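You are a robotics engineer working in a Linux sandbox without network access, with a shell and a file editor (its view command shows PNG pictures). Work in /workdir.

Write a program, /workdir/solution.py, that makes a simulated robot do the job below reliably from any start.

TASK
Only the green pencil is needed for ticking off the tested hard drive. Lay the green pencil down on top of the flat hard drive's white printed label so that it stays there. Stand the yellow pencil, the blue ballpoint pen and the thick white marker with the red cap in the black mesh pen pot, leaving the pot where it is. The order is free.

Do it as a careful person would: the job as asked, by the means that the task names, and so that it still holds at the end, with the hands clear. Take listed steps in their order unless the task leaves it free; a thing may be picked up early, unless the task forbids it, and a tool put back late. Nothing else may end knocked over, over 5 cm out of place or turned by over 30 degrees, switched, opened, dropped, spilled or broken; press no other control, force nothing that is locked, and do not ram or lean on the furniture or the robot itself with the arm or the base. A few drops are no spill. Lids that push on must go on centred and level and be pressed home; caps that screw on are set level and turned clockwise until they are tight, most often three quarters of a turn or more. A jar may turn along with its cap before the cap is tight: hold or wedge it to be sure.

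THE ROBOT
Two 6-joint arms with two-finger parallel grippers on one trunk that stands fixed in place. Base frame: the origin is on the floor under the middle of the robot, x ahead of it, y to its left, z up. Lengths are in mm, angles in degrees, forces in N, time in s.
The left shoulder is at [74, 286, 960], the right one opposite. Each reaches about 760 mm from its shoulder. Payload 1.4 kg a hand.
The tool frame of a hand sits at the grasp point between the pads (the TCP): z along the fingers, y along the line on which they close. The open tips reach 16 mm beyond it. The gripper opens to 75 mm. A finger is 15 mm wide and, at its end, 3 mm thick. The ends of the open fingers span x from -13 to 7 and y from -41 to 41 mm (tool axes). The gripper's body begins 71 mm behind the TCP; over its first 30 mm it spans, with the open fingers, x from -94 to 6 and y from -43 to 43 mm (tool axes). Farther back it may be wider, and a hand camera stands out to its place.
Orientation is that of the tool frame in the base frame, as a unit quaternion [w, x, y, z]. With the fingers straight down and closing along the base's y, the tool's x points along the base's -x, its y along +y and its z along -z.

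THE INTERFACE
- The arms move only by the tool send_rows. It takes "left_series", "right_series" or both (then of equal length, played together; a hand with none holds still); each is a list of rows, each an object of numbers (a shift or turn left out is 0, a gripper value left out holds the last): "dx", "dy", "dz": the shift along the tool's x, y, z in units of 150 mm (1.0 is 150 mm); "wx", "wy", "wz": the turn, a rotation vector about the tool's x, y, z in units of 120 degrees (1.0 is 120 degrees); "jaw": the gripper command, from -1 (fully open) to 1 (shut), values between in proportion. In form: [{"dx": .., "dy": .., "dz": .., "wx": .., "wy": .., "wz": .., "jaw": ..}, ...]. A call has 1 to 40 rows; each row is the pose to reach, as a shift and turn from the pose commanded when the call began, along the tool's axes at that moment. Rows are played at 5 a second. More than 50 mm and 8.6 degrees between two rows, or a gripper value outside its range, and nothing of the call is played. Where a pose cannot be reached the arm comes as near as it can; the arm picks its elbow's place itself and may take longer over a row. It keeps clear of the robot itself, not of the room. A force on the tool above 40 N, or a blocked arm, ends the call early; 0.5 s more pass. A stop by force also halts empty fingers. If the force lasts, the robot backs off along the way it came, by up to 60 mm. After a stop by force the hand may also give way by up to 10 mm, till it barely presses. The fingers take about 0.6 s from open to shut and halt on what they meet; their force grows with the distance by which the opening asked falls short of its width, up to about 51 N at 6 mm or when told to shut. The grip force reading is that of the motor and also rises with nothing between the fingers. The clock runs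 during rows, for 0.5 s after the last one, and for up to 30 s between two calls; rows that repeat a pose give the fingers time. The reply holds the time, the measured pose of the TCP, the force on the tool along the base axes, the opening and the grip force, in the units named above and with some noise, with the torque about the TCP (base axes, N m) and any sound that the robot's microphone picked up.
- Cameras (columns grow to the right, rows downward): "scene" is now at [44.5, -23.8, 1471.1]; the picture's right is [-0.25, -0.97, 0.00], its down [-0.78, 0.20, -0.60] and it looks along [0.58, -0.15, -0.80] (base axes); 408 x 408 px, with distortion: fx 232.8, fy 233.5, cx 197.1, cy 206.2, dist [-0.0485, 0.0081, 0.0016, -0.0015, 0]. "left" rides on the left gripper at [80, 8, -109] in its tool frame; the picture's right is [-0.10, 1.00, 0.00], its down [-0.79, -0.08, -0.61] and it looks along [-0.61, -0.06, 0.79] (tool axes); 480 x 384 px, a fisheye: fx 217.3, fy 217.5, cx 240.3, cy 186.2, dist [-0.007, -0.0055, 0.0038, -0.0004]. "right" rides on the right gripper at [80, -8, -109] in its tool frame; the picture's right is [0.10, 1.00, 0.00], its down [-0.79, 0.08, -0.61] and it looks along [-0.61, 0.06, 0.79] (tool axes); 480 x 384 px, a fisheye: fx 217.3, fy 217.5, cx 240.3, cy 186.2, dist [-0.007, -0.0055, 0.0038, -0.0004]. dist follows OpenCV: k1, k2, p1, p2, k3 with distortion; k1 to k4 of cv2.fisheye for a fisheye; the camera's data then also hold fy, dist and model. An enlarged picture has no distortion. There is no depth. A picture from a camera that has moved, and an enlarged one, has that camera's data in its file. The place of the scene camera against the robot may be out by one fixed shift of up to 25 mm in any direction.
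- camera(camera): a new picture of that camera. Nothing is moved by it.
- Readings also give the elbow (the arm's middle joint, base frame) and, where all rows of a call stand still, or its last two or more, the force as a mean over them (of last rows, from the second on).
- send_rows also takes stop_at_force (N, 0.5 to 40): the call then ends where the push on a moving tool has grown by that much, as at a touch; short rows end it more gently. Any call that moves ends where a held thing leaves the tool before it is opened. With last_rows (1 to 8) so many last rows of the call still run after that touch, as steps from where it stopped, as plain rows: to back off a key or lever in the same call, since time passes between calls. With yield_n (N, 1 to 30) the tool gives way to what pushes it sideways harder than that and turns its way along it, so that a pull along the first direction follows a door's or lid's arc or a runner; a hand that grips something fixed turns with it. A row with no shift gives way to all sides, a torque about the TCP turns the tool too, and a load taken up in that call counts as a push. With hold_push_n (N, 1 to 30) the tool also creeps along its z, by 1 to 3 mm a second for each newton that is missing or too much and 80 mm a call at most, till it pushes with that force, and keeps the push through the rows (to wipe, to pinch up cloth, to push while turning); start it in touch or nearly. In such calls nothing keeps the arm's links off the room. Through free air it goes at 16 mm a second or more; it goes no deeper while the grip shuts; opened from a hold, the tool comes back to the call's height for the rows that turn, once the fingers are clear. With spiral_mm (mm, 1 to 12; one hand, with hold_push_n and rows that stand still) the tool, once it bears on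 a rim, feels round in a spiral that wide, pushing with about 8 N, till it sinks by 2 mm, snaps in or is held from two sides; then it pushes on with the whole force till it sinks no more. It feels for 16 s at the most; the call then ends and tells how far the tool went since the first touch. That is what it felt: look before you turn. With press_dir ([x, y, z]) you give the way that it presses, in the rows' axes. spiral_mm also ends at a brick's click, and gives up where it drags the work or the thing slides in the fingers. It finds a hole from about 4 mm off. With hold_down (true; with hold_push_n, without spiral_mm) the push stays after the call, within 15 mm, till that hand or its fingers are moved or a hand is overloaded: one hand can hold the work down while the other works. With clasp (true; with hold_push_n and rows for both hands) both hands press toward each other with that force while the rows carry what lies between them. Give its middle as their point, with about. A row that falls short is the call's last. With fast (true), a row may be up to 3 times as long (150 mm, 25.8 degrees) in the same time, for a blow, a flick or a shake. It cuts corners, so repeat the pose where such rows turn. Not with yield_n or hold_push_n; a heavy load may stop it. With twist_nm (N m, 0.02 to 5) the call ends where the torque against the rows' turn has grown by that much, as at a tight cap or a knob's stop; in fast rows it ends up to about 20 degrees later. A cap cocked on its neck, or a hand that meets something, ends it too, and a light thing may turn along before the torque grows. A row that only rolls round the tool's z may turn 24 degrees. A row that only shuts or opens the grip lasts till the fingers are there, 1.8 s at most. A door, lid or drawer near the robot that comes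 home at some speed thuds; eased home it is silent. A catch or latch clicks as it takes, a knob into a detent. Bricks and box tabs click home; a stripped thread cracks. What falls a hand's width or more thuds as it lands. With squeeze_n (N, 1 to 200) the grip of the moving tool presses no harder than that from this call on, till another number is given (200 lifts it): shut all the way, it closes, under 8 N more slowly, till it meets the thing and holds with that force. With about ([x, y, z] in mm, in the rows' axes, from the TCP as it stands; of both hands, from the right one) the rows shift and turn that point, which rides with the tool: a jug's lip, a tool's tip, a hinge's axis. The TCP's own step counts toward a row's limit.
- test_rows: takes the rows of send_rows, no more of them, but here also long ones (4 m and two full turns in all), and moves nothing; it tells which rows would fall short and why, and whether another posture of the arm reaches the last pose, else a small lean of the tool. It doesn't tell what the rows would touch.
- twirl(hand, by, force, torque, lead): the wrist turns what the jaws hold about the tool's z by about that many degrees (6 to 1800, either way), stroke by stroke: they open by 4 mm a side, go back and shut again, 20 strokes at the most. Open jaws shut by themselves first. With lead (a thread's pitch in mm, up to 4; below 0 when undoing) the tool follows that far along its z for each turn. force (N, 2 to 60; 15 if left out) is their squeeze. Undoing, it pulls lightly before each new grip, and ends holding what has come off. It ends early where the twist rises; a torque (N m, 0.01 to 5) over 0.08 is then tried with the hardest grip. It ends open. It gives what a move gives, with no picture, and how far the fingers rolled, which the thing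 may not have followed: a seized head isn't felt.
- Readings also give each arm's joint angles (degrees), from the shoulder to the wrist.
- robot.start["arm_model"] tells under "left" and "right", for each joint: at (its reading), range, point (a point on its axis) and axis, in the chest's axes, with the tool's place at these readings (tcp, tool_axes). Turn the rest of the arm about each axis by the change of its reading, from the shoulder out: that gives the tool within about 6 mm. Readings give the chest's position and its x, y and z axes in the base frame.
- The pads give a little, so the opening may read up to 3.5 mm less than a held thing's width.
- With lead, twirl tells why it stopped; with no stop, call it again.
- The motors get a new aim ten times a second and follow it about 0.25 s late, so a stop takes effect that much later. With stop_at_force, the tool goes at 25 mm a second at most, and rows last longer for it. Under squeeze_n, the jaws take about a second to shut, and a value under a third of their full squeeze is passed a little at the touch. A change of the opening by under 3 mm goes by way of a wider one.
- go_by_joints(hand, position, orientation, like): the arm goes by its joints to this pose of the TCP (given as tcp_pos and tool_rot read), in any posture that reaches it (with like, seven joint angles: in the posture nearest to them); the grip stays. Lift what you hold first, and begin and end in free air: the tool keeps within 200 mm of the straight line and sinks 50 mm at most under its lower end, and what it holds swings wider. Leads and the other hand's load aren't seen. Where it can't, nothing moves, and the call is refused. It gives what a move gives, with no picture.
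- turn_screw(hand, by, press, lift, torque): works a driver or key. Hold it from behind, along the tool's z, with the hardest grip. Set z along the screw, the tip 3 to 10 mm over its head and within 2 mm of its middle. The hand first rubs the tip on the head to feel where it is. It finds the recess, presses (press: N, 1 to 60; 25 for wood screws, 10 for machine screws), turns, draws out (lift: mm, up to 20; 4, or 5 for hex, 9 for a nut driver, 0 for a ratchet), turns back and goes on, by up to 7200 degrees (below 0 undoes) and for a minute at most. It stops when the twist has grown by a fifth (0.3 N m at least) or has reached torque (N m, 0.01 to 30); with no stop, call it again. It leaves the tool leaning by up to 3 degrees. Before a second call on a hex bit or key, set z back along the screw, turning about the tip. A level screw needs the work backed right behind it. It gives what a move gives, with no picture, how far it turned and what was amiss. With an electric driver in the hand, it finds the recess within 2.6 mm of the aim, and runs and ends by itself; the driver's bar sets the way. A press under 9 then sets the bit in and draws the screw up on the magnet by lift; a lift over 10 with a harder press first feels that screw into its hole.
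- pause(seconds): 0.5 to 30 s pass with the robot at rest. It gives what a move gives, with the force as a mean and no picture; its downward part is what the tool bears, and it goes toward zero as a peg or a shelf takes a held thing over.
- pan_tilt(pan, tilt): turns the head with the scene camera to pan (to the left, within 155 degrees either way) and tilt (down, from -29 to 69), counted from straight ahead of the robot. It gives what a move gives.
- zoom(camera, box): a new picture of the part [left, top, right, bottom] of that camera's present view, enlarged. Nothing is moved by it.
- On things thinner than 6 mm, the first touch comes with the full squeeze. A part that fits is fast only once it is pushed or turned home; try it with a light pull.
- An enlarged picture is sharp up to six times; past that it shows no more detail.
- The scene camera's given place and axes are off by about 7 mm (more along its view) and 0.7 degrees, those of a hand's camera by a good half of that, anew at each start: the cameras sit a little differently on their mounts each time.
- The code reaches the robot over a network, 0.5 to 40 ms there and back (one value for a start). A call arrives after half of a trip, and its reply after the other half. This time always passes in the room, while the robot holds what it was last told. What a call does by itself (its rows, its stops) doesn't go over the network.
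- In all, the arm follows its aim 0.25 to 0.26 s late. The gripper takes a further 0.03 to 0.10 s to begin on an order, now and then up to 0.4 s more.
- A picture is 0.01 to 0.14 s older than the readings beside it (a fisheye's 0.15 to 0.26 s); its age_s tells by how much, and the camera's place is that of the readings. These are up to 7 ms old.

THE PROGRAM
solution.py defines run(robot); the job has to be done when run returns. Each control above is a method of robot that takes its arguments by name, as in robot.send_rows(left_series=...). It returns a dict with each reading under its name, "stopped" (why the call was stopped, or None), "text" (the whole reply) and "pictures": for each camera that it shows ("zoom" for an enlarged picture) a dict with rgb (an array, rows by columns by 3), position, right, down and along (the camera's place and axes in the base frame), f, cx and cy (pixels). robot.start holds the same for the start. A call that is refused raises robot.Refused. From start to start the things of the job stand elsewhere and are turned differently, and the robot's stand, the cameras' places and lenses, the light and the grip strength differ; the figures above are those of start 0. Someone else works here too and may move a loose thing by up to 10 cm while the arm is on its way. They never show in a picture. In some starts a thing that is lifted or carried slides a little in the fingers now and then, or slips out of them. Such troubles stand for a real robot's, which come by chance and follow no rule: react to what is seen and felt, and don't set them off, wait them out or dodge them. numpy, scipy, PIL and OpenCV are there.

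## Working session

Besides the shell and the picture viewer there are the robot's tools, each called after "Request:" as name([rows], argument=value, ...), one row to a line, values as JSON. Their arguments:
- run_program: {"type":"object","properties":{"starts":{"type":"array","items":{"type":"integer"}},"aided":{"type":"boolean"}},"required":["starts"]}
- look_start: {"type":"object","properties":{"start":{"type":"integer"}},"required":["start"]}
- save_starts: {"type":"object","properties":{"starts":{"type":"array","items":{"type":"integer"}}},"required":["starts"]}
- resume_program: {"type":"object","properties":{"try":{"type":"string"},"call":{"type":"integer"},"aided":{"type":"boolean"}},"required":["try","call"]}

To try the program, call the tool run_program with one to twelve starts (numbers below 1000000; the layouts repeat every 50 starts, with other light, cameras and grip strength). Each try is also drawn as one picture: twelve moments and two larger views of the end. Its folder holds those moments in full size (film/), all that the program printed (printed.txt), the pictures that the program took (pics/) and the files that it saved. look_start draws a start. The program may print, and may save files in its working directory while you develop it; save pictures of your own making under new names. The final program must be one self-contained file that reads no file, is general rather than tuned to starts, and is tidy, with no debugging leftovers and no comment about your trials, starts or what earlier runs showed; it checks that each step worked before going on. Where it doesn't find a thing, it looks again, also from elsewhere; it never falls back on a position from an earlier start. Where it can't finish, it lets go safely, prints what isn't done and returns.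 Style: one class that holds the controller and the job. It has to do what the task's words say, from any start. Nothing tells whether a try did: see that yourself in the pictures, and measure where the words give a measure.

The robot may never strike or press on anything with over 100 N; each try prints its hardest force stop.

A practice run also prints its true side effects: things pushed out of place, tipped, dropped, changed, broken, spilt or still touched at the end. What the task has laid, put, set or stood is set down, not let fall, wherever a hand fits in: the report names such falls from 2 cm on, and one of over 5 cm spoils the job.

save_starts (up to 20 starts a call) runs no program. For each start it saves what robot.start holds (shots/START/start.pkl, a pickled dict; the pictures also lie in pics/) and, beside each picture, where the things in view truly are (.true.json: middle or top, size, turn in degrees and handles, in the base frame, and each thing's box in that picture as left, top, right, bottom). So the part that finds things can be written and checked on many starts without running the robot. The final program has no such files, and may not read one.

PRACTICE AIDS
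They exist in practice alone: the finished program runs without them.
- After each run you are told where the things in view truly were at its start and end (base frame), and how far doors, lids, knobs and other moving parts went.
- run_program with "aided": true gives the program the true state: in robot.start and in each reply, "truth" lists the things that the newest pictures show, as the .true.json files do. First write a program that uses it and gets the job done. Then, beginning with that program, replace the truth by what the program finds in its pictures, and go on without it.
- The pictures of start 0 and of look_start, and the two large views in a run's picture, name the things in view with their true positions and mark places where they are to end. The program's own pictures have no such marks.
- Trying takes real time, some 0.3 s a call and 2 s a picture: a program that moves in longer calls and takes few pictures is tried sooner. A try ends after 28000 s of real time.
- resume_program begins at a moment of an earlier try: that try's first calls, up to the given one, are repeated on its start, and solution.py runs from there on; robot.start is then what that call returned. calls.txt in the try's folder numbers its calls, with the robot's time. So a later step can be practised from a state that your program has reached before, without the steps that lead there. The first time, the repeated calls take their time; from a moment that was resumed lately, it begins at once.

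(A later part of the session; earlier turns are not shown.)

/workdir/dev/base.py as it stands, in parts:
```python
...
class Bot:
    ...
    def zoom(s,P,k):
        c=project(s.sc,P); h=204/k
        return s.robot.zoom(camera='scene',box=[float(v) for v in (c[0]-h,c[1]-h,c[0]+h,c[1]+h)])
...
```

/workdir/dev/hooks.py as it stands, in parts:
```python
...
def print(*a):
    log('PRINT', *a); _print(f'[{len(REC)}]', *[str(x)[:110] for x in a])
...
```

View /workdir/runs/018_start17/replay.png

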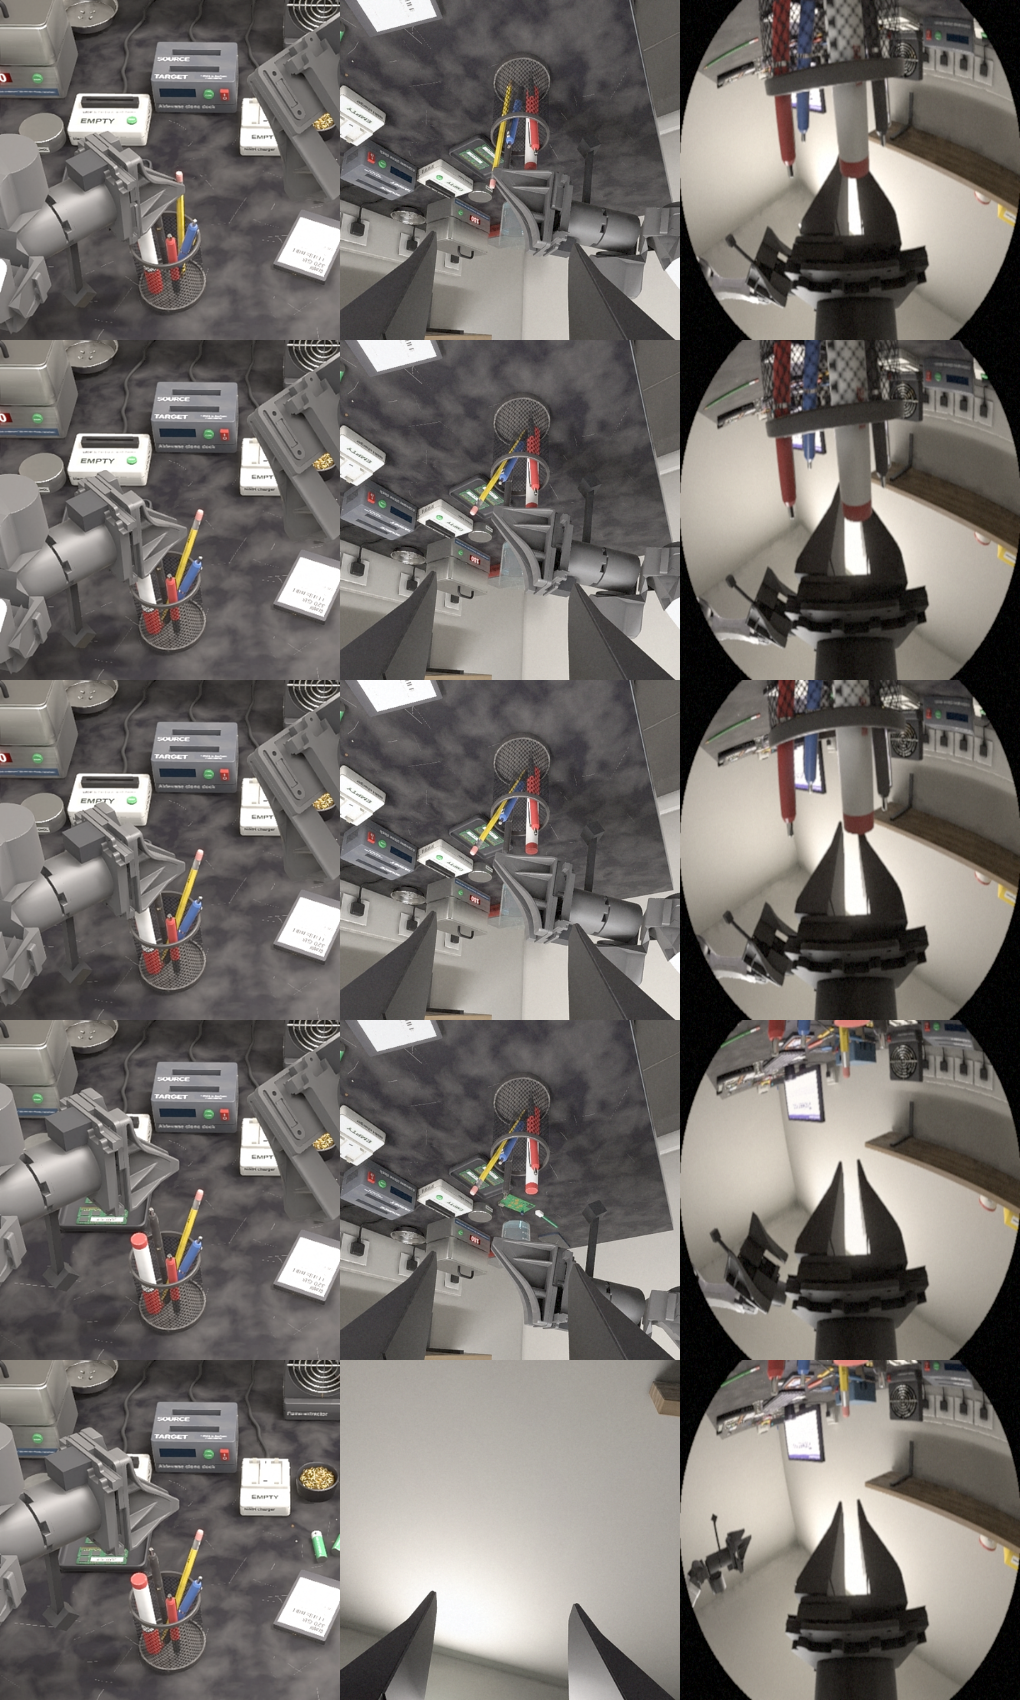

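```bash
cd /workdir && cat > dev/rel2.py <<'EOF'
import sys,glob,re,pickle,numpy as np
kind=sys.argv[1]
for f in sorted(sum([glob.glob(f'/workdir/runs/{a}*/log.txt') for a in sys.argv[2:]],[])):
    L=open(f).read().split('\n'); REC=None
    for i,l in enumerate(L):
        if f' release {kind}' in l:
            nxt=next((x for x in L[i:] if '] standing' in x),'')
            parts=dict((p.split()[0],' '.join(p.split()[2:4])) for p in nxt.split('standing ')[-1].split('; ') if p)
            plan=[x for x in L[:i] if 'PLAN' in x][-1].split()[3:7]; ins=[x for x in L[:i] if 'insertion' in x][-1].split()
            n=int(l[1:l.index(']')]); REC=REC or pickle.load(open(f.replace('log.txt','rec.pkl'),'rb'))[1]
            h=plan[0]; z=[REC[k][2][h+'_tcp_pos'][2] for k in range(n-7,n+1)]; F=[REC[k][2][h+'_force'][2] for k in range(n-7,n+1)]
            tz=L[i-1].split('[')[2].split(']')[0].split()[2]
            print(f.split('/')[-2][:3],f.split('start')[-1].split('/')[0],n,plan[1],'az',ins[7],' '.join(l.split()[3:4]),'=>',parts.get(kind),'| dz',tz,np.round(np.diff(z),1).tolist(),'F',np.round(F[-5:]).astype(int).tolist())
EOF
python dev/rel2.py yellow 015 016 017
```

```text
015 10 308 1 az -52 18@-49>29@-52 => 17@-36>32@-48 9deg | dz -4.8 [-3.2, -1.7, -2.9, 0.1, -0.7, 0.3, 0.0] F [2, 2, 3, 1, 1]
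015 15 327 1 az -70 22@27>30@29 => 36@-27>32@96 32deg | dz -3.6 [0.1, -2.5, -1.9, -0.2, -0.1, 0.3, -2.3] F [1, 3, 3, 1, 2]
015 16 262 1 az -46 22@-29>29@-33 => 22@-33>32@-37 6deg | dz -5.3 [-2.8, -1.9, -1.7, -0.1, -0.1, 0.3, -0.1] F [2, 3, 3, 2, 0]
015 17 265 1 az -46 21@-37>29@-40 => 19@-30>34@-39 9deg | dz -4.9 [-3.0, -3.8, -2.5, 0.0, -0.3, 0.3, -0.8] F [2, 3, 3, -1, 1]
015 19 204 1 az 45 23@3>30@8 => 26@9>30@34 8deg | dz -2.7 [-3.1, -2.0, -1.7, -0.1, -0.1, 0.1, -0.7] F [3, 2, 3, 1, 1]
015 20 322 1 az 2 20@13>28@12 => 19@4>33@8 8deg | dz -6.9 [-2.5, -3.2, -2.0, -0.2, -0.2, 0.4, -0.2] F [1, 3, 3, 2, 2]
015 22 305 1 az -76 17@50>26@48 => 12@45>31@57 12deg | dz -2.8 [0.2, -3.5, -7.1, -0.7, 0.1, 0.2, 0.0] F [4, 2, 2, 2, 1]
015 25 259 1 az -52 23@-42>31@-44 => 21@-46>34@-47 8deg | dz -2.1 [-3.6, -1.6, -2.5, -0.4, 0.0, 0.0, -0.1] F [2, 2, 3, 1, 1]
015 26 308 -1 az 58 21@-13>29@-16 => 18@-10>32@-7 9deg | dz -4.5 [-1.5, -2.9, -1.6, 0.0, -0.2, 0.4, -1.7] F [2, 2, 3, 0, 2]
015 27 288 1 az -53 18@104>27@106 => 7@103>32@113 15deg | dz -4.2 [-1.8, -2.6, -2.4, -0.5, 0.1, 0.2, -1.2] F [2, 3, 3, 0, 2]
015 28 374 -1 az -51 21@32>29@35 => 21@30>32@37 7deg | dz -1.2 [-3.3, -2.0, -2.8, -0.2, -0.2, 0.3, 0.1] F [2, 3, 3, 0, 0]
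015 29 273 1 az -82 17@-51>29@-56 => 17@-45>33@-56 10deg | dz -1.3 [-2.3, -1.4, -3.2, -0.1, -0.2, 0.3, -1.9] F [3, 3, 3, 2, 1]
016 100 307 -1 az 32 20@40>31@41 => 35@-30>34@113 35deg | dz -3.9 [-2.3, -2.8, -1.0, -0.3, -0.2, 0.1, -2.0] F [1, 2, 3, 2, 2]
016 102 300 1 az -52 19@-53>27@-57 => 19@-50>34@-60 10deg | dz -3.5 [-3.0, -1.4, -2.2, -0.1, -0.1, 0.5, 0.0] F [2, 4, 5, 2, 1]
016 103 218 1 az 26 20@26>29@30 => 21@34>33@34 7deg | dz -5.7 [-4.7, -0.6, -1.8, -0.1, -0.4, 0.3, -2.3] F [2, 2, 3, 2, 2]
016 105 307 1 az -10 20@-8>28@-7 => 25@1>33@3 4deg | dz 1.7 [-2.3, -2.9, -4.0, -0.3, -0.1, 0.1, -0.1] F [2, 2, 2, 2, 2]
016 107 360 1 az -41 23@17>30@20 => 23@17>30@20 5deg | dz -4.1 [-4.0, -1.4, -2.7, -0.1, -0.3, 0.3, -3.2] F [3, 2, 4, 0, -1]
016 108 227 1 az -76 18@6>27@5 => 22@3>33@-11 8deg | dz -5.6 [-1.7, -2.8, -1.6, 0.0, -0.2, 0.3, -0.1] F [3, 3, 4, 2, 2]
016 111 343 1 az 2 20@9>28@8 => 22@9>33@8 7deg | dz -0.3 [-2.7, -3.5, -1.6, -0.2, -0.2, 0.2, 0.1] F [2, 3, 3, 1, 1]
016 114 311 1 az -70 20@58>29@63 => 19@59>32@67 8deg | dz -5.1 [0.4, -3.2, -3.2, -0.5, -0.2, 0.3, -0.6] F [2, 2, 2, 1, 1]
016 118 315 1 az -63 19@49>28@57 => 22@52>32@60 6deg | dz -4.8 [-1.6, -3.8, -2.4, -0.2, -0.2, 0.2, 0.0] F [4, 3, 3, 2, 1]
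016 121 227 1 az -64 20@-62>28@-65 => 18@-55>34@-72 10deg | dz -4.4 [-3.3, -3.1, -1.2, -0.3, -0.5, 0.4, -1.3] F [2, 3, 3, 2, 1]
016 123 301 1 az -46 23@-16>30@-17 => 36@45>32@-83 33deg | dz -0.9 [-3.3, -1.7, -1.0, 0.2, -0.1, 0.2, -0.1] F [2, 3, 4, 2, 2]
016 124 299 1 az 20 19@29>27@29 => 21@28>33@27 7deg | dz -2. [-2.9, -2.1, -3.1, -0.9, -0.1, 0.1, -0.1] F [2, 2, 3, 1, 2]
017 100 306 1 az -82 19@-7>29@-6 => 19@-18>33@-18 9deg | dz -4.4 [-2.8, -2.6, -1.9, -0.1, -0.2, 0.3, -1.4] F [2, 3, 4, 3, 1]
017 102 304 -1 az -58 12@130>27@128 => 14@126>33@128 12deg | dz -1.9 [-2.9, -2.4, -2.6, -0.5, -0.5, 0.4, 0.4] F [2, 2, 3, 1, -1]
017 114 356 1 az -70 17@57>28@64 => 13@61>31@71 11deg | dz -5.8 [-2.7, -1.6, -1.9, -0.3, -0.2, 0.4, 0.2] F [3, 3, 5, 3, 3]
017 123 332 1 az -81 17@-13>28@-16 => 17@-17>33@-23 9deg | dz -0.7 [-2.6, -1.5, -3.4, -0.4, -0.2, 0.3, -1.5] F [1, 3, 4, 2, 1]
017 15 321 1 az -34 16@76>28@79 => 18@74>32@81 9deg | dz -4.5 [-2.1, -3.6, -2.3, -0.2, -0.2, 0.1, -0.8] F [2, 2, 3, 1, 0]
017 151 308 -1 az -82 14@56>27@54 => 18@47>32@55 9deg | dz -3.5 [-3.2, -3.1, -2.0, -0.3, 0.0, 0.4, 0.6] F [3, 3, 4, 2, 0]
017 154 249 1 az -70 17@-67>28@-73 => 35@-3>32@-143 34deg | dz -3. [-2.1, -0.5, -1.2, -0.1, -0.1, 0.0, -2.7] F [2, 3, 3, 2, 2]
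017 156 304 1 az 68 17@64>28@69 => 12@78>32@65 12deg | dz -4.2 [-2.6, -2.5, -3.0, -0.2, 0.0, 0.4, -0.1] F [2, 1, 3, 2, 1]
017 159 208 1 az -40 19@-35>30@-36 => 19@-33>33@-36 9deg | dz -1.3 [-2.5, -1.9, -2.6, 0.0, -0.1, 0.2, 0.0] F [2, 3, 2, 0, 0]
017 162 274 1 az 44 19@42>30@45 => 14@42>33@46 12deg | dz -3.4 [-0.7, -3.1, -1.7, -0.1, -0.2, 0.1, -0.1] F [2, 3, 2, 2, 2]
017 163 255 1 az -70 13@112>26@118 => 16@-46>33@125 28deg | dz -1.4 [-3.0, -2.4, -1.1, -0.3, -0.1, 0.4, -0.9] F [3, 4, 5, 2, 2]
017 17 211 1 az -46 17@-46>29@-47 => 25@137>33@-39 31deg | dz -4.8 [-3.5, -2.2, -2.7, -0.5, -0.3, 0.2, -1.0] F [2, 2, 3, 0, 1]
```

```bash
cd /workdir && cat > dev/mk_replay.py <<'EOF'
"""mk_replay.py RUNDIR LOGINDEX VARIANT : solution.py that replays the release after that log index."""
import sys,pickle
run,i,variant=sys.argv[1],int(sys.argv[2]),sys.argv[3]
start,REC=pickle.load(open(f'/workdir/runs/{run}/rec.pkl','rb'))
zs={}
for n,kw,r in REC[:i]:
    if n=='zoom': zs[kw['camera']]=kw
hand=[k for k in REC[i][1] if k.endswith('_series')][0]
other='left' if hand.startswith('right') else 'right'
Z=[zs['scene'],zs[other]]
calls=[(n,kw) for n,kw,r in REC[i:i+3]]
src=f'''
import cv2,numpy as np
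Z={Z!r}
C={calls!r}
H={hand!r}
V={variant!r}
def run(robot):
    rows=[]; h=H[:-7]
    def shot():
        ims=[robot.zoom(**z)['pictures']['zoom']['rgb'] for z in Z]
        rows.append(np.vstack([cv2.resize((255*(np.asarray(i)/255.)**.7).astype(np.uint8)[:,:,::-1],(400,400)) for i in ims]))
    shot()
    R=C[1][1][H]; up={{k:v/90 for k,v in R[-1].items()}}
    p0=np.array(robot.start[h+'_tcp_pos']); out=[]
    if 'lift' in V:
        for k in range(12):
            r=robot.send_rows(**{{H:[{{k:v*2.5 for k,v in up.items()}}]*2}}); d=np.array(r[h+'_tcp_pos'])-p0; out.append(round(d[2],1))
            if d[2]>1.0: break
        print(out,d.round(1)); shot()
    if 'soft' in V:
        r=robot.send_rows(**{{H:[dict(jaw=1.0)]*5}},squeeze_n=2); print(r[h+'_gripper_width'],r[h+'_grip_force'],(np.array(r[h+'_tcp_pos'])-p0).round(1)); shot()
    r=robot.send_rows(**C[0][1]); print(r[h+'_gripper_width'],(np.array(r[h+'_tcp_pos'])-p0).round(1)); shot()
    robot.send_rows(**C[1][1]); shot()
    cv2.imwrite('replay.png',np.hstack(rows))
'''
open('/workdir/solution.py','w').write(src)
EOF
python dev/mk_replay.py 017_start17 211 lift
```

```text
(no output)
```

Request:
resume_program(try="017_start17", call=211)

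```text
start 17: the program ran to its end; ended at 361 s after 16 calls; force stops 0; side effects: none; picture: runs/019_start17/film.png
truly, at the start (base frame, mm): pencil middle [498.0, -254.0, 764.0], turned -152.0 degrees; hard drive middle [612.0, -74.0, 764.0], turned 158.0 degrees; pencil middle [469.0, 113.0, 764.0], turned 91.0 degrees; pot of pens top [549.0, 102.0, 764.0], turned -97.0 degrees; pen middle [502.0, -27.0, 765.0], turned 85.0 degrees; marker pen middle [497.0, 284.0, 769.0], turned -74.0 degrees; pen middle [523.0, 89.0, 835.0], turned 23.0 degrees; pen middle [575.0, 112.0, 835.0], turned -161.0 degrees; pen pot middle [549.0, 102.0, 809.0], turned -97.0 degrees; laptop fan wheel middle [499.0, -654.0, 785.0], turned to 0.0 degrees (shut 0.0, open 360.0); memory module middle [696.0, 212.0, 765.0], turned -90.0 degrees; antistatic tray middle [715.0, 210.0, 767.0], turned -90.0 degrees; memory module middle [734.0, 206.0, 765.0], turned -90.0 degrees; solder reel middle [638.0, -568.0, 793.0], turned -90.0 degrees
truly, at the end (base frame, mm): pencil middle [498.0, -254.0, 764.0], turned -152.0 degrees; hard drive middle [612.0, -74.0, 764.0], turned 158.0 degrees; pencil middle [563.0, 87.0, 838.0], turned 156.0 degrees; pot of pens top [549.0, 102.0, 764.0], turned -97.0 degrees; pen middle [549.0, 97.0, 823.0], turned 78.0 degrees; marker pen middle [543.0, 124.0, 831.0], turned -72.0 degrees; pen middle [575.0, 112.0, 835.0], turned -161.0 degrees; pen middle [523.0, 90.0, 834.0], turned 22.0 degrees; pen pot middle [549.0, 102.0, 809.0], turned -97.0 degrees; memory module middle [696.0, 212.0, 765.0], turned -90.0 degrees; antistatic tray middle [715.0, 210.0, 767.0], turned -90.0 degrees; memory module middle [734.0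, 206.0, 765.0], turned -90.0 degrees; rechargeable cell middle [716.0, -86.0, 767.0], turned -82.0 degrees; memory test key middle [820.0, 184.0, 791.0], slid to -0.0 (shut 0.0, open 2.0); first contact spring middle [821.0, 6.0, 787.0], slid to -0.0 (shut 0.0, open 2.0); rechargeable cell middle [728.0, -119.0, 767.0], turned -113.0 degrees
truly, parts that move: laptop fan wheel turns from 0 (shut) to 360 (open) degrees: 0 at the start, 0 to 0 on the way, 0 at the end; memory test key slides from 0 (shut) to 2 (open) mm: -0 at the start, -0 to -0 on the way, -0 at the end; first contact spring slides from 0 (shut) to 2 (open) mm: -0 at the start, -0 to -0 on the way, -0 at the end
[np.float64(0.4), np.float64(0.2), np.float64(0.3), np.float64(0.3), np.float64(0.5), np.float64(1.1)] [-2.8  0.3  1.1]
13.6 [-3.1  0.5  0.4]
```

View /workdir/runs/019_start17/replay.png

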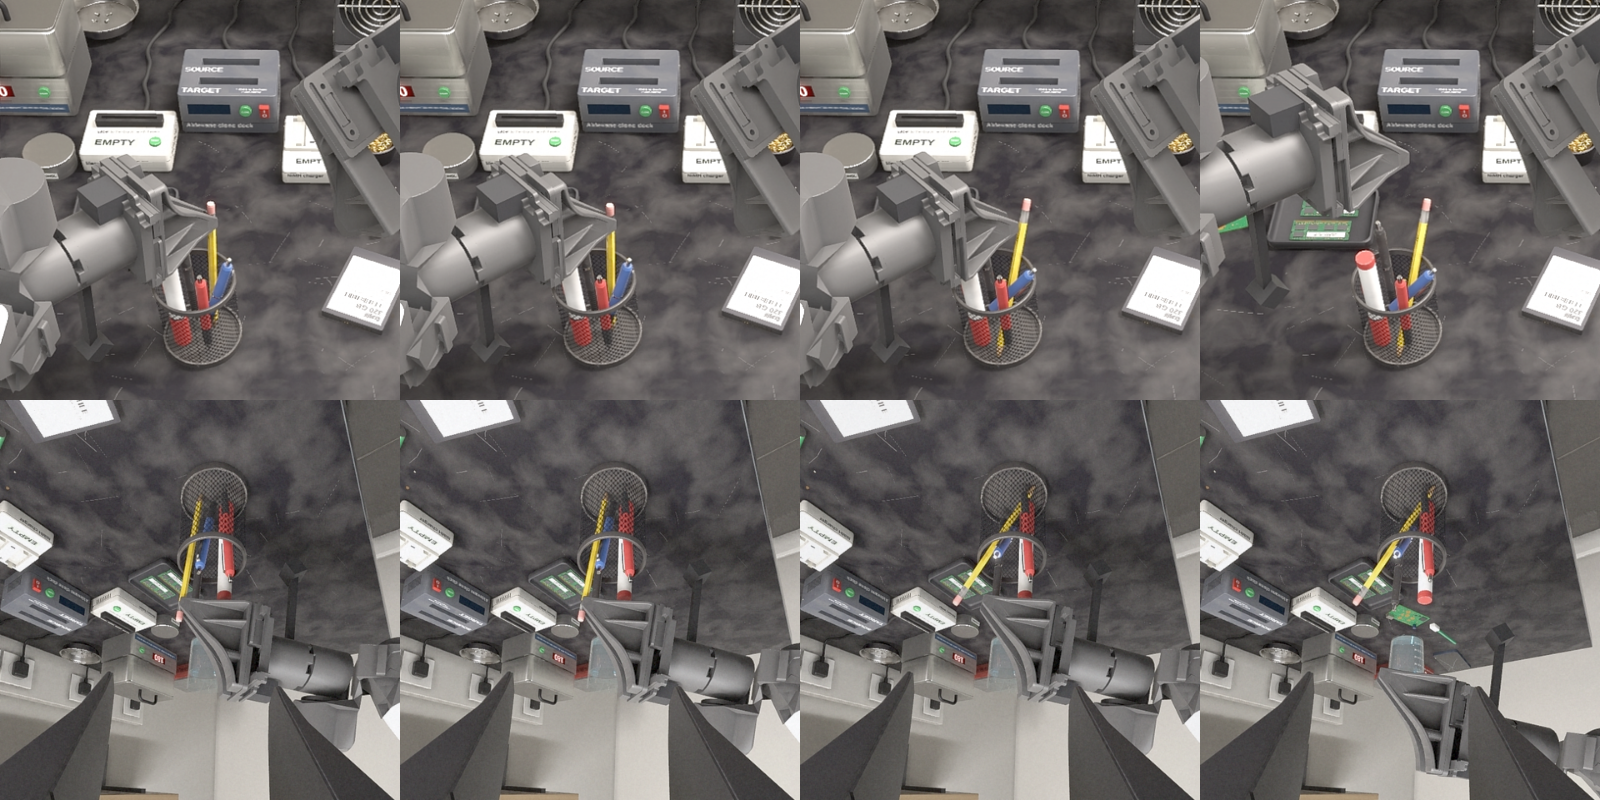

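```bash
cd /workdir && python dev/mk_replay.py 017_start17 211 soft
```

```text
(no output)
```

Request:
resume_program(try="017_start17", call=211)

```text
start 17: the program ran to its end; ended at 357 s after 11 calls; force stops 0; side effects: none; picture: runs/020_start17/film.png
truly, at the start (base frame, mm): pencil middle [498.0, -254.0, 764.0], turned -152.0 degrees; hard drive middle [612.0, -74.0, 764.0], turned 158.0 degrees; pencil middle [469.0, 113.0, 764.0], turned 91.0 degrees; pot of pens top [549.0, 102.0, 764.0], turned -97.0 degrees; pen middle [502.0, -27.0, 765.0], turned 85.0 degrees; marker pen middle [497.0, 284.0, 769.0], turned -74.0 degrees; pen middle [523.0, 89.0, 835.0], turned 23.0 degrees; pen middle [575.0, 112.0, 835.0], turned -161.0 degrees; pen pot middle [549.0, 102.0, 809.0], turned -97.0 degrees; laptop fan wheel middle [499.0, -654.0, 785.0], turned to 0.0 degrees (shut 0.0, open 360.0); memory module middle [696.0, 212.0, 765.0], turned -90.0 degrees; antistatic tray middle [715.0, 210.0, 767.0], turned -90.0 degrees; memory module middle [734.0, 206.0, 765.0], turned -90.0 degrees; solder reel middle [638.0, -568.0, 793.0], turned -90.0 degrees
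truly, at the end (base frame, mm): pencil middle [498.0, -254.0, 764.0], turned -152.0 degrees; hard drive middle [612.0, -74.0, 764.0], turned 158.0 degrees; pencil middle [573.0, 83.0, 848.0], turned 144.0 degrees; pot of pens top [549.0, 102.0, 764.0], turned -97.0 degrees; pen middle [542.0, 82.0, 832.0], turned 78.0 degrees; marker pen middle [543.0, 123.0, 831.0], turned -75.0 degrees; pen middle [575.0, 112.0, 835.0], turned -161.0 degrees; pen middle [523.0, 90.0, 834.0], turned 22.0 degrees; pen pot middle [549.0, 102.0, 809.0], turned -97.0 degrees; memory module middle [696.0, 212.0, 765.0], turned -90.0 degrees; antistatic tray middle [715.0, 210.0, 767.0], turned -90.0 degrees; memory module middle [734.0, 206.0, 765.0], turned -90.0 degrees; rechargeable cell middle [716.0, -86.0, 767.0], turned -82.0 degrees; memory test key middle [820.0, 184.0, 791.0], slid to -0.0 (shut 0.0, open 2.0); first contact spring middle [821.0, 6.0, 787.0], slid to -0.0 (shut 0.0, open 2.0); rechargeable cell middle [728.0, -119.0, 767.0], turned -113.0 degrees
truly, parts that move: laptop fan wheel turns from 0 (shut) to 360 (open) degrees: 0 at the start, 0 to 0 on the way, 0 at the end; memory test key slides from 0 (shut) to 2 (open) mm: -0 at the start, -0 to -0 on the way, -0 at the end; first contact spring slides from 0 (shut) to 2 (open) mm: -0 at the start, -0 to -0 on the way, -0 at the end
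6.6 43.3 [0. 0. 0.]
13.6 [-0.5 -0.1 -1.2]
```

```bash
cd /workdir && python - <<'EOF'
s=open('dev/mk_replay.py').read()
s=s.replace("    r=robot.send_rows(**C[0][1]);","""    if 'steps' in V:
        for o in (3.5,5,6,7,8,9,10):
            r=robot.send_rows(**{{H:[dict(jaw=1-2*o/75)]*2}}); print(o,r['t'],r[h+'_gripper_width'],r[h+'_grip_force'],(np.array(r[h+'_tcp_pos'])-p0).round(1)); shot()
    r=robot.send_rows(**C[0][1]);""").replace("(400,400)","(200,200) if 'steps' in V else (400,400)")
open('dev/mk_replay.py','w').write(s)
EOF
python dev/mk_replay.py 017_start17 211 steps; python -c "import mujoco" 2>&1 | tail -1
```

```text
(no output)
```

Request:
resume_program(try="017_start17", call=211)

```text
start 17: the program ran to its end; ended at 363 s after 29 calls; force stops 0; side effects: none; picture: runs/021_start17/film.png
truly, at the start (base frame, mm): pencil middle [498.0, -254.0, 764.0], turned -152.0 degrees; hard drive middle [612.0, -74.0, 764.0], turned 158.0 degrees; pencil middle [469.0, 113.0, 764.0], turned 91.0 degrees; pot of pens top [549.0, 102.0, 764.0], turned -97.0 degrees; pen middle [502.0, -27.0, 765.0], turned 85.0 degrees; marker pen middle [497.0, 284.0, 769.0], turned -74.0 degrees; pen middle [523.0, 89.0, 835.0], turned 23.0 degrees; pen middle [575.0, 112.0, 835.0], turned -161.0 degrees; pen pot middle [549.0, 102.0, 809.0], turned -97.0 degrees; laptop fan wheel middle [499.0, -654.0, 785.0], turned to 0.0 degrees (shut 0.0, open 360.0); memory module middle [696.0, 212.0, 765.0], turned -90.0 degrees; antistatic tray middle [715.0, 210.0, 767.0], turned -90.0 degrees; memory module middle [734.0, 206.0, 765.0], turned -90.0 degrees; solder reel middle [638.0, -568.0, 793.0], turned -90.0 degrees
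truly, at the end (base frame, mm): pencil middle [498.0, -254.0, 764.0], turned -152.0 degrees; hard drive middle [612.0, -74.0, 764.0], turned 158.0 degrees; pencil middle [574.0, 83.0, 848.0], turned 144.0 degrees; pot of pens top [549.0, 102.0, 764.0], turned -97.0 degrees; pen middle [542.0, 82.0, 832.0], turned 78.0 degrees; marker pen middle [543.0, 123.0, 831.0], turned -75.0 degrees; pen middle [575.0, 112.0, 835.0], turned -161.0 degrees; pen middle [523.0, 90.0, 834.0], turned 22.0 degrees; pen pot middle [549.0, 102.0, 809.0], turned -97.0 degrees; memory module middle [696.0, 212.0, 765.0], turned -90.0 degrees; antistatic tray middle [715.0, 210.0, 767.0], turned -90.0 degrees; memory module middle [734.0, 206.0, 765.0], turned -90.0 degrees; rechargeable cell middle [716.0, -86.0, 767.0], turned -82.0 degrees; memory test key middle [820.0, 184.0, 791.0], slid to -0.0 (shut 0.0, open 2.0); first contact spring middle [821.0, 6.0, 787.0], slid to -0.0 (shut 0.0, open 2.0); rechargeable cell middle [728.0, -119.0, 767.0], turned -113.0 degrees
truly, parts that move: laptop fan wheel turns from 0 (shut) to 360 (open) degrees: 0 at the start, 0 to 0 on the way, 0 at the end; memory test key slides from 0 (shut) to 2 (open) mm: -0 at the start, -0 to -0 on the way, -0 at the end; first contact spring slides from 0 (shut) to 2 (open) mm: -0 at the start, -0 to -0 on the way, -0 at the end
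3.5 352.7 6.6 43.3 [0. 0. 0.]
5 353.7 6.6 43.7 [0. 0. 0.]
6 354.8 6.6 43.5 [0. 0. 0.]
7 356.2 7.3 0.1 [-0.4  0.  -1. ]
8 357.2 7.3 0.0 [-0.5  0.  -1.1]
9 358.3 7.3 0.0 [-0.5  0.  -1.2]
10 359.3 10.1 0.1 [-0.8  0.  -1.5]
13.3 [-1.2  0.1 -2.1]
```

View /workdir/runs/021_start17/replay.png

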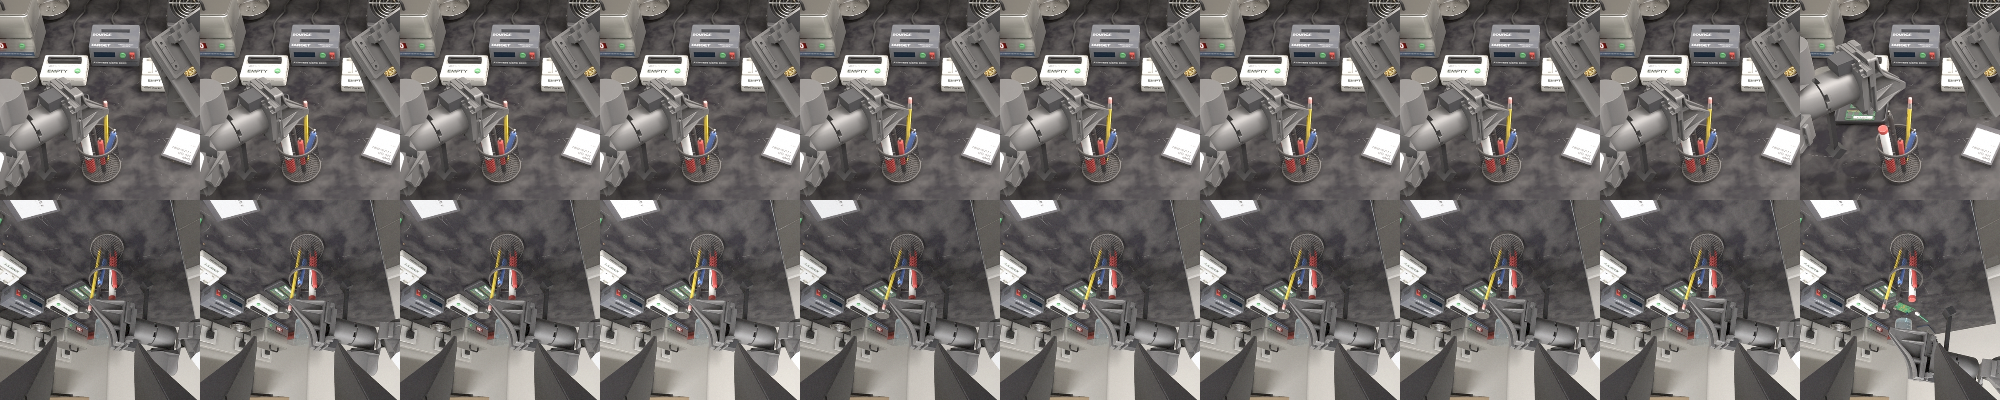

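```bash
cd /workdir && python - <<'EOF'
import pickle,glob
for d in ('013_start0','014_start1','012_start5','011_start0'):
    try: start,REC=pickle.load(open(f'runs/{d}/rec.pkl','rb'))
    except Exception as e: print(d,e); continue
    if 'truth' not in start: print(d,'unaided'); continue
    last=None;n=0
    for i,(name,kw,r) in enumerate(REC):
        t=[x for x in r.get('truth',[]) if x['name']=='pencil' and x['centre'][2]>800]
        if t and t!=last and n<60:
            n+=1
            if n%4==0: print(i,name,t[0])
        last=t
    break
EOF
sed -n 238,322p src/30_things.py; cat src/10_geometry.py | sed -n 1,95p
```

```text
267 send_rows {'name': 'pencil', 'centre': [597.0, 37.0, 1038.0], 'size': [172.0, 8.0, 8.0], 'yaw': -113.0, 'tilt': 89, 'foot_top_z': [952.0, 1124.0]}
273 go_by_joints {'name': 'pencil', 'centre': [597.0, 37.0, 1037.0], 'size': [172.0, 8.0, 8.0], 'yaw': -114.0, 'tilt': 89, 'foot_top_z': [951.0, 1123.0]}
289 send_rows {'name': 'pencil', 'centre': [598.0, 35.0, 1037.0], 'size': [172.0, 8.0, 8.0], 'yaw': -113.0, 'tilt': 89, 'foot_top_z': [951.0, 1123.0]}
298 send_rows {'name': 'pencil', 'centre': [472.0, -456.0, 1114.0], 'size': [172.0, 8.0, 8.0], 'yaw': -36.0, 'tilt': 93, 'foot_top_z': [1028.0, 1200.0]}
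355 send_rows {'name': 'pencil', 'centre': [591.0, 41.0, 1044.0], 'size': [172.0, 8.0, 8.0], 'yaw': -132.0, 'tilt': 84, 'foot_top_z': [958.0, 1130.0]}
364 send_rows {'name': 'pencil', 'centre': [590.0, 59.0, 1003.0], 'size': [172.0, 8.0, 8.0], 'yaw': -153.0, 'tilt': 84, 'foot_top_z': [917.0, 1089.0]}
368 send_rows {'name': 'pencil', 'centre': [594.0, 51.0, 959.0], 'size': [172.0, 8.0, 8.0], 'yaw': -156.0, 'tilt': 86, 'foot_top_z': [873.0, 1045.0]}
372 send_rows {'name': 'pencil', 'centre': [593.0, 50.0, 894.0], 'size': [172.0, 8.0, 8.0], 'yaw': -156.0, 'tilt': 86, 'foot_top_z': [808.0, 980.0]}
376 send_rows {'name': 'pencil', 'centre': [594.0, 51.0, 857.0], 'size': [172.0, 8.0, 8.0], 'yaw': -158.0, 'tilt': 86, 'foot_top_z': [771.0, 943.0]}
380 send_rows {'name': 'pencil', 'centre': [594.0, 51.0, 850.0], 'size': [172.0, 8.0, 8.0], 'yaw': -160.0, 'tilt': 87, 'foot_top_z': [764.0, 937.0]}
424 send_rows {'name': 'pencil', 'centre': [594.0, -295.0, 852.0], 'size': [172.0, 8.0, 8.0], 'yaw': 66.0, 'tilt': 20, 'foot_top_z': [847.0, 857.0]}


def pen_axis(kind, pen, spacing=4.0):
    half = PENS[kind]["length"] / 2
    return pen["centre"] + np.linspace(-half, half, round(2 * half / spacing))[:, None] * pen["direction"]


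def standing_pose(kind, pot, foot, top):
    """Centre and way up of a pen in the pot, from its offsets (x, y) on the floor and at the height of the rim."""
    foot = pot + np.insert(foot, 2, POT_FLOOR - BENCH_Z, -1)
    up = unit(pot + np.insert(top, 2, POT_RIM - BENCH_Z, -1) - foot)
    return foot + up * PENS[kind]["length"] / 2, up


def crowding(kind, centres, directions, taken):
    """How deep a pen would reach into the pens in taken."""
    others = cKDTree(np.concatenate([pen_axis(*item) for item in taken.items()] + [np.zeros((1, 3))]))
    line = centres[..., None, :] + np.linspace(-60, 60, 5)[:, None] * directions[..., None, :]
    return (PENS[kind]["radius"] + 5 - others.query(line)[0]).clip(0).mean(-1)


def find_standing_pen(views, kind, pot, taken):
    """The best fit of a pen that stands in the pot, apart from the pens in taken: centre, direction and score."""
    room = POT_INSIDE - PENS[kind]["radius"] + 1

    def score(x, sign, spacing):
        centres, ups = standing_pose(kind, pot, x[..., :2], x[..., 2:])
        foot, top = np.linalg.norm(x[..., :2], axis=-1), np.linalg.norm(x[..., 2:], axis=-1)
        misplaced = crowding(kind, centres, ups, taken) + (foot - room - 2).clip(0) + (top - room).clip(0)
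        return pen_score(views, kind, centres, sign * ups, spacing) - 0.05 * misplaced + 0.001 * top

    disc = np.stack(combinations(np.arange(-32, 33, 8), np.arange(-32, 33, 8)), -1)
    disc = disc[np.linalg.norm(disc, axis=1) <= room + 1]
    radius, angle = combinations(np.array([0.3, 0.6, 0.8, 0.98]) * room, np.arange(0, 360, 9))
    tops = radius[:, None] * level(angle)[:, :2]
    starts = np.hstack([np.repeat(disc, len(tops), 0), np.tile(tops, (len(disc), 1))])
    fits = []
    for sign in (-1, 1):
        start = starts[score(starts, sign, 10.0).argmax()]
        x, value = climb(lambda x: score(x, sign, 4.0), start, [4, 4, 2, 2], rounds=4)
        centre, up = standing_pose(kind, pot, x[:2], x[2:])
        fits.append(dict(centre=centre, direction=sign * up, score=value))
    return max(fits, key=lambda fit: fit["score"])


def find_leaning_pen(views, kind, pot, taken):
    """The same for a pen that hardly shows: it is sought only leaning on the rim, and rather far from the others."""
    angle, foot, top = combinations(np.arange(0, 360, 2), (16, 20, 24), (31, 33))
    out = level(angle)[:, :2]
    centres, ups = standing_pose(kind, pot, foot[:, None] * out, top[:, None] * out)
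    scores = pen_score(views, kind, centres, -ups)
    company = sum(np.exp(-np.linalg.norm(centres - pen["centre"], axis=1) / 30) for pen in taken.values())
    best = (scores - 0.5 * company).argmax()
    return dict(centre=centres[best], direction=-ups[best], score=scores[best])


def find_held_pen(views, kind, pen, grip, axes):
    """The best fit of a pen near where it is taken to be, if it may have shifted or swung about the grip; None unless
    it shows there from two sides. Its outline counts too, as its colours fade against a light background."""
    across = np.cross(pen["direction"], axes[:, 1])
    outline = [(12, PENS[kind]["length"] - 16, PENS[kind]["radius"], "outline", 1.0)]

    def place(x):
        spin = turn(x[..., 3:4] * axes[:, 1] + x[..., 4:5] * across)
        shift = x[..., :3] @ np.stack([pen["direction"], axes[:, 1], across])
        return grip + shift + apply(spin, pen["centre"] - grip), apply(spin, pen["direction"])

    def shown(x, spacing):
        return np.array([0.65 * pen_score([view], kind, *place(x), spacing)
                         + 0.35 * part_scores(view, kind, *place(x), spacing, outline)[..., 0] for view in views])

    def score(x, spacing):
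        return shown(x, spacing).mean(0) - ((x / [150, 130, 130, 300, 40]) ** 2).sum(-1)

    shifts = np.arange(-28, 29, 4)
    starts = np.stack(combinations([0], shifts, shifts, np.arange(-48, 49, 4), [-4, 0, 4]), -1)
    scores, fits = score(starts, 14.0), []
    for _ in range(3):
        start = starts[scores.argmax()]
        scores[np.abs(starts - start).max(1) < 9] = -1
        fits.append(climb(lambda x: score(x, 4.0), start, [6, 2, 2, 1.5, 1.5], rounds=5))
    x, value = max(fits, key=lambda fit: fit[1])
    if parallax([view for view, clear in zip(views, shown(x, 4.0) > 0.36) if clear], grip) < 0.4:
        return None
    return dict(centre=place(x)[0], direction=place(x)[1], score=value)

# ---------------------------------------------------------------- geometry


def unit(v):
    v = np.asarray(v, float)
    return v / np.maximum(np.linalg.norm(v, axis=-1, keepdims=True), 1e-9)


def level(azimuth):
    """Horizontal unit vector(s) at an azimuth in degrees."""
    a = np.radians(azimuth)
    return np.stack([np.cos(a), np.sin(a), np.zeros_like(a)], -1)


def bearing(v):
    return np.degrees(np.arctan2(v[..., 1], v[..., 0]))


def turn(rotvec):
    """Rotation matrix (or matrices) of a rotation vector in degrees."""
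    return Rotation.from_rotvec(np.asarray(rotvec, float), degrees=True).as_matrix()


def rotvec(matrix):
    return Rotation.from_matrix(matrix).as_rotvec(degrees=True)


def apply(matrix, v):
    return np.einsum("...ij,...j->...i", matrix, v)


def tool_axes(azimuth, tilt):
    """Tool whose fingers lean from straight down toward an azimuth, with the camera on the other side."""
    t = np.radians(tilt)[..., None]
    z = np.sin(t) * level(azimuth) - np.cos(t) * UP
    x = -np.cos(t) * level(azimuth) - np.sin(t) * UP
    return np.stack([x, np.cross(z, x), z], -1)


def combinations(*values):
    """All combinations of the given values, as one flat array for each."""
    return [g.ravel() for g in np.meshgrid(*[np.asarray(v, float) for v in values], indexing="ij")]


def forward(hand, q):
    """TCP, tool axes and (elbow, wrist pitch joint, wrist centre, wrist yaw axis) for joint angles q."""
    a = np.radians(q)[..., None]
    out = level(q[..., 0])

    def pitched(angle):
        return np.cos(angle) * out - np.sin(angle) * UP

    fore = a[..., 1, :] + a[..., 2, :] - np.pi / 2
    pitch = fore + a[..., 3, :]
    elbow = ARM_BASE[hand] + SHOULDER * out + UPPER_ARM * pitched(a[..., 1, :] - np.pi / 2)
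    knuckle = elbow + FOREARM * pitched(fore - FOREARM_BEND)
    wrist = knuckle + WRIST_LINK * pitched(pitch)
    z = np.cos(a[..., 4, :]) * pitched(pitch) + np.sin(a[..., 4, :]) * np.cross(UP, out)
    yaw_axis = pitched(pitch + np.pi / 2)
    x = np.cos(a[..., 5, :]) * yaw_axis + np.sin(a[..., 5, :]) * np.cross(z, yaw_axis)
    axes = np.stack([x, np.cross(z, x), z], -1)
    return wrist + apply(axes, WRIST_TO_TCP), axes, (elbow, knuckle, wrist, yaw_axis)


def inverse(hand, tcp, axes):
    """Joint angles for a pose, and the degrees left to the nearest joint limit (below 0: out of reach)."""
    x, z = axes[..., 0], axes[..., 2]
    wrist = tcp - apply(axes, WRIST_TO_TCP) - ARM_BASE[hand]
    out = level(bearing(wrist))
    pitch = np.arctan2(-z[..., 2], (z * out).sum(-1))
    pitch = pitch + 2 * np.pi * (pitch < -np.pi / 2)
    ahead = (wrist * out).sum(-1) - SHOULDER - WRIST_LINK * np.cos(pitch)
    above = wrist[..., 2] + WRIST_LINK * np.sin(pitch)
    span = np.hypot(ahead, above)

    def corner(a, b, opposite):
        return np.arccos(np.clip((a * a + b * b - opposite * opposite) / (2 * a * b), -1, 1))

    shoulder = np.arctan2(ahead, above) - corner(UPPER_ARM, span, FOREARM)
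    elbow = np.pi - corner(UPPER_ARM, FOREARM, span) + FOREARM_BEND
    yaw_axis = -np.sin(pitch)[..., None] * out - np.cos(pitch)[..., None] * UP
    yaw = np.arcsin(np.clip((z * np.cross(UP, out)).sum(-1), -1, 1))
    roll = np.arctan2((x * np.cross(z, yaw_axis)).sum(-1), (x * yaw_axis).sum(-1))
    q = np.degrees(np.stack([np.radians(bearing(wrist)), shoulder, elbow,
                             pitch - shoulder - elbow + np.pi / 2, yaw, roll], -1))
    return q, np.minimum(q - JOINT_RANGE[:, 0], JOINT_RANGE[:, 1] - q).min(-1)


def within_reach(hand, tcp, axes):
    """The pose, drawn back as far as it takes to keep the elbow bent: a straight arm reads friction as great force."""
    q = inverse(hand, tcp, axes)[0]
    reached, _, (_, knuckle, _, _) = forward(hand, q)
    span = np.linalg.norm(knuckle + tcp - reached - ARM_BASE[hand] - SHOULDER * level(q[0]))
    return tcp - max(span - LONGEST_SPAN, 0) * level(q[0]), axes
```

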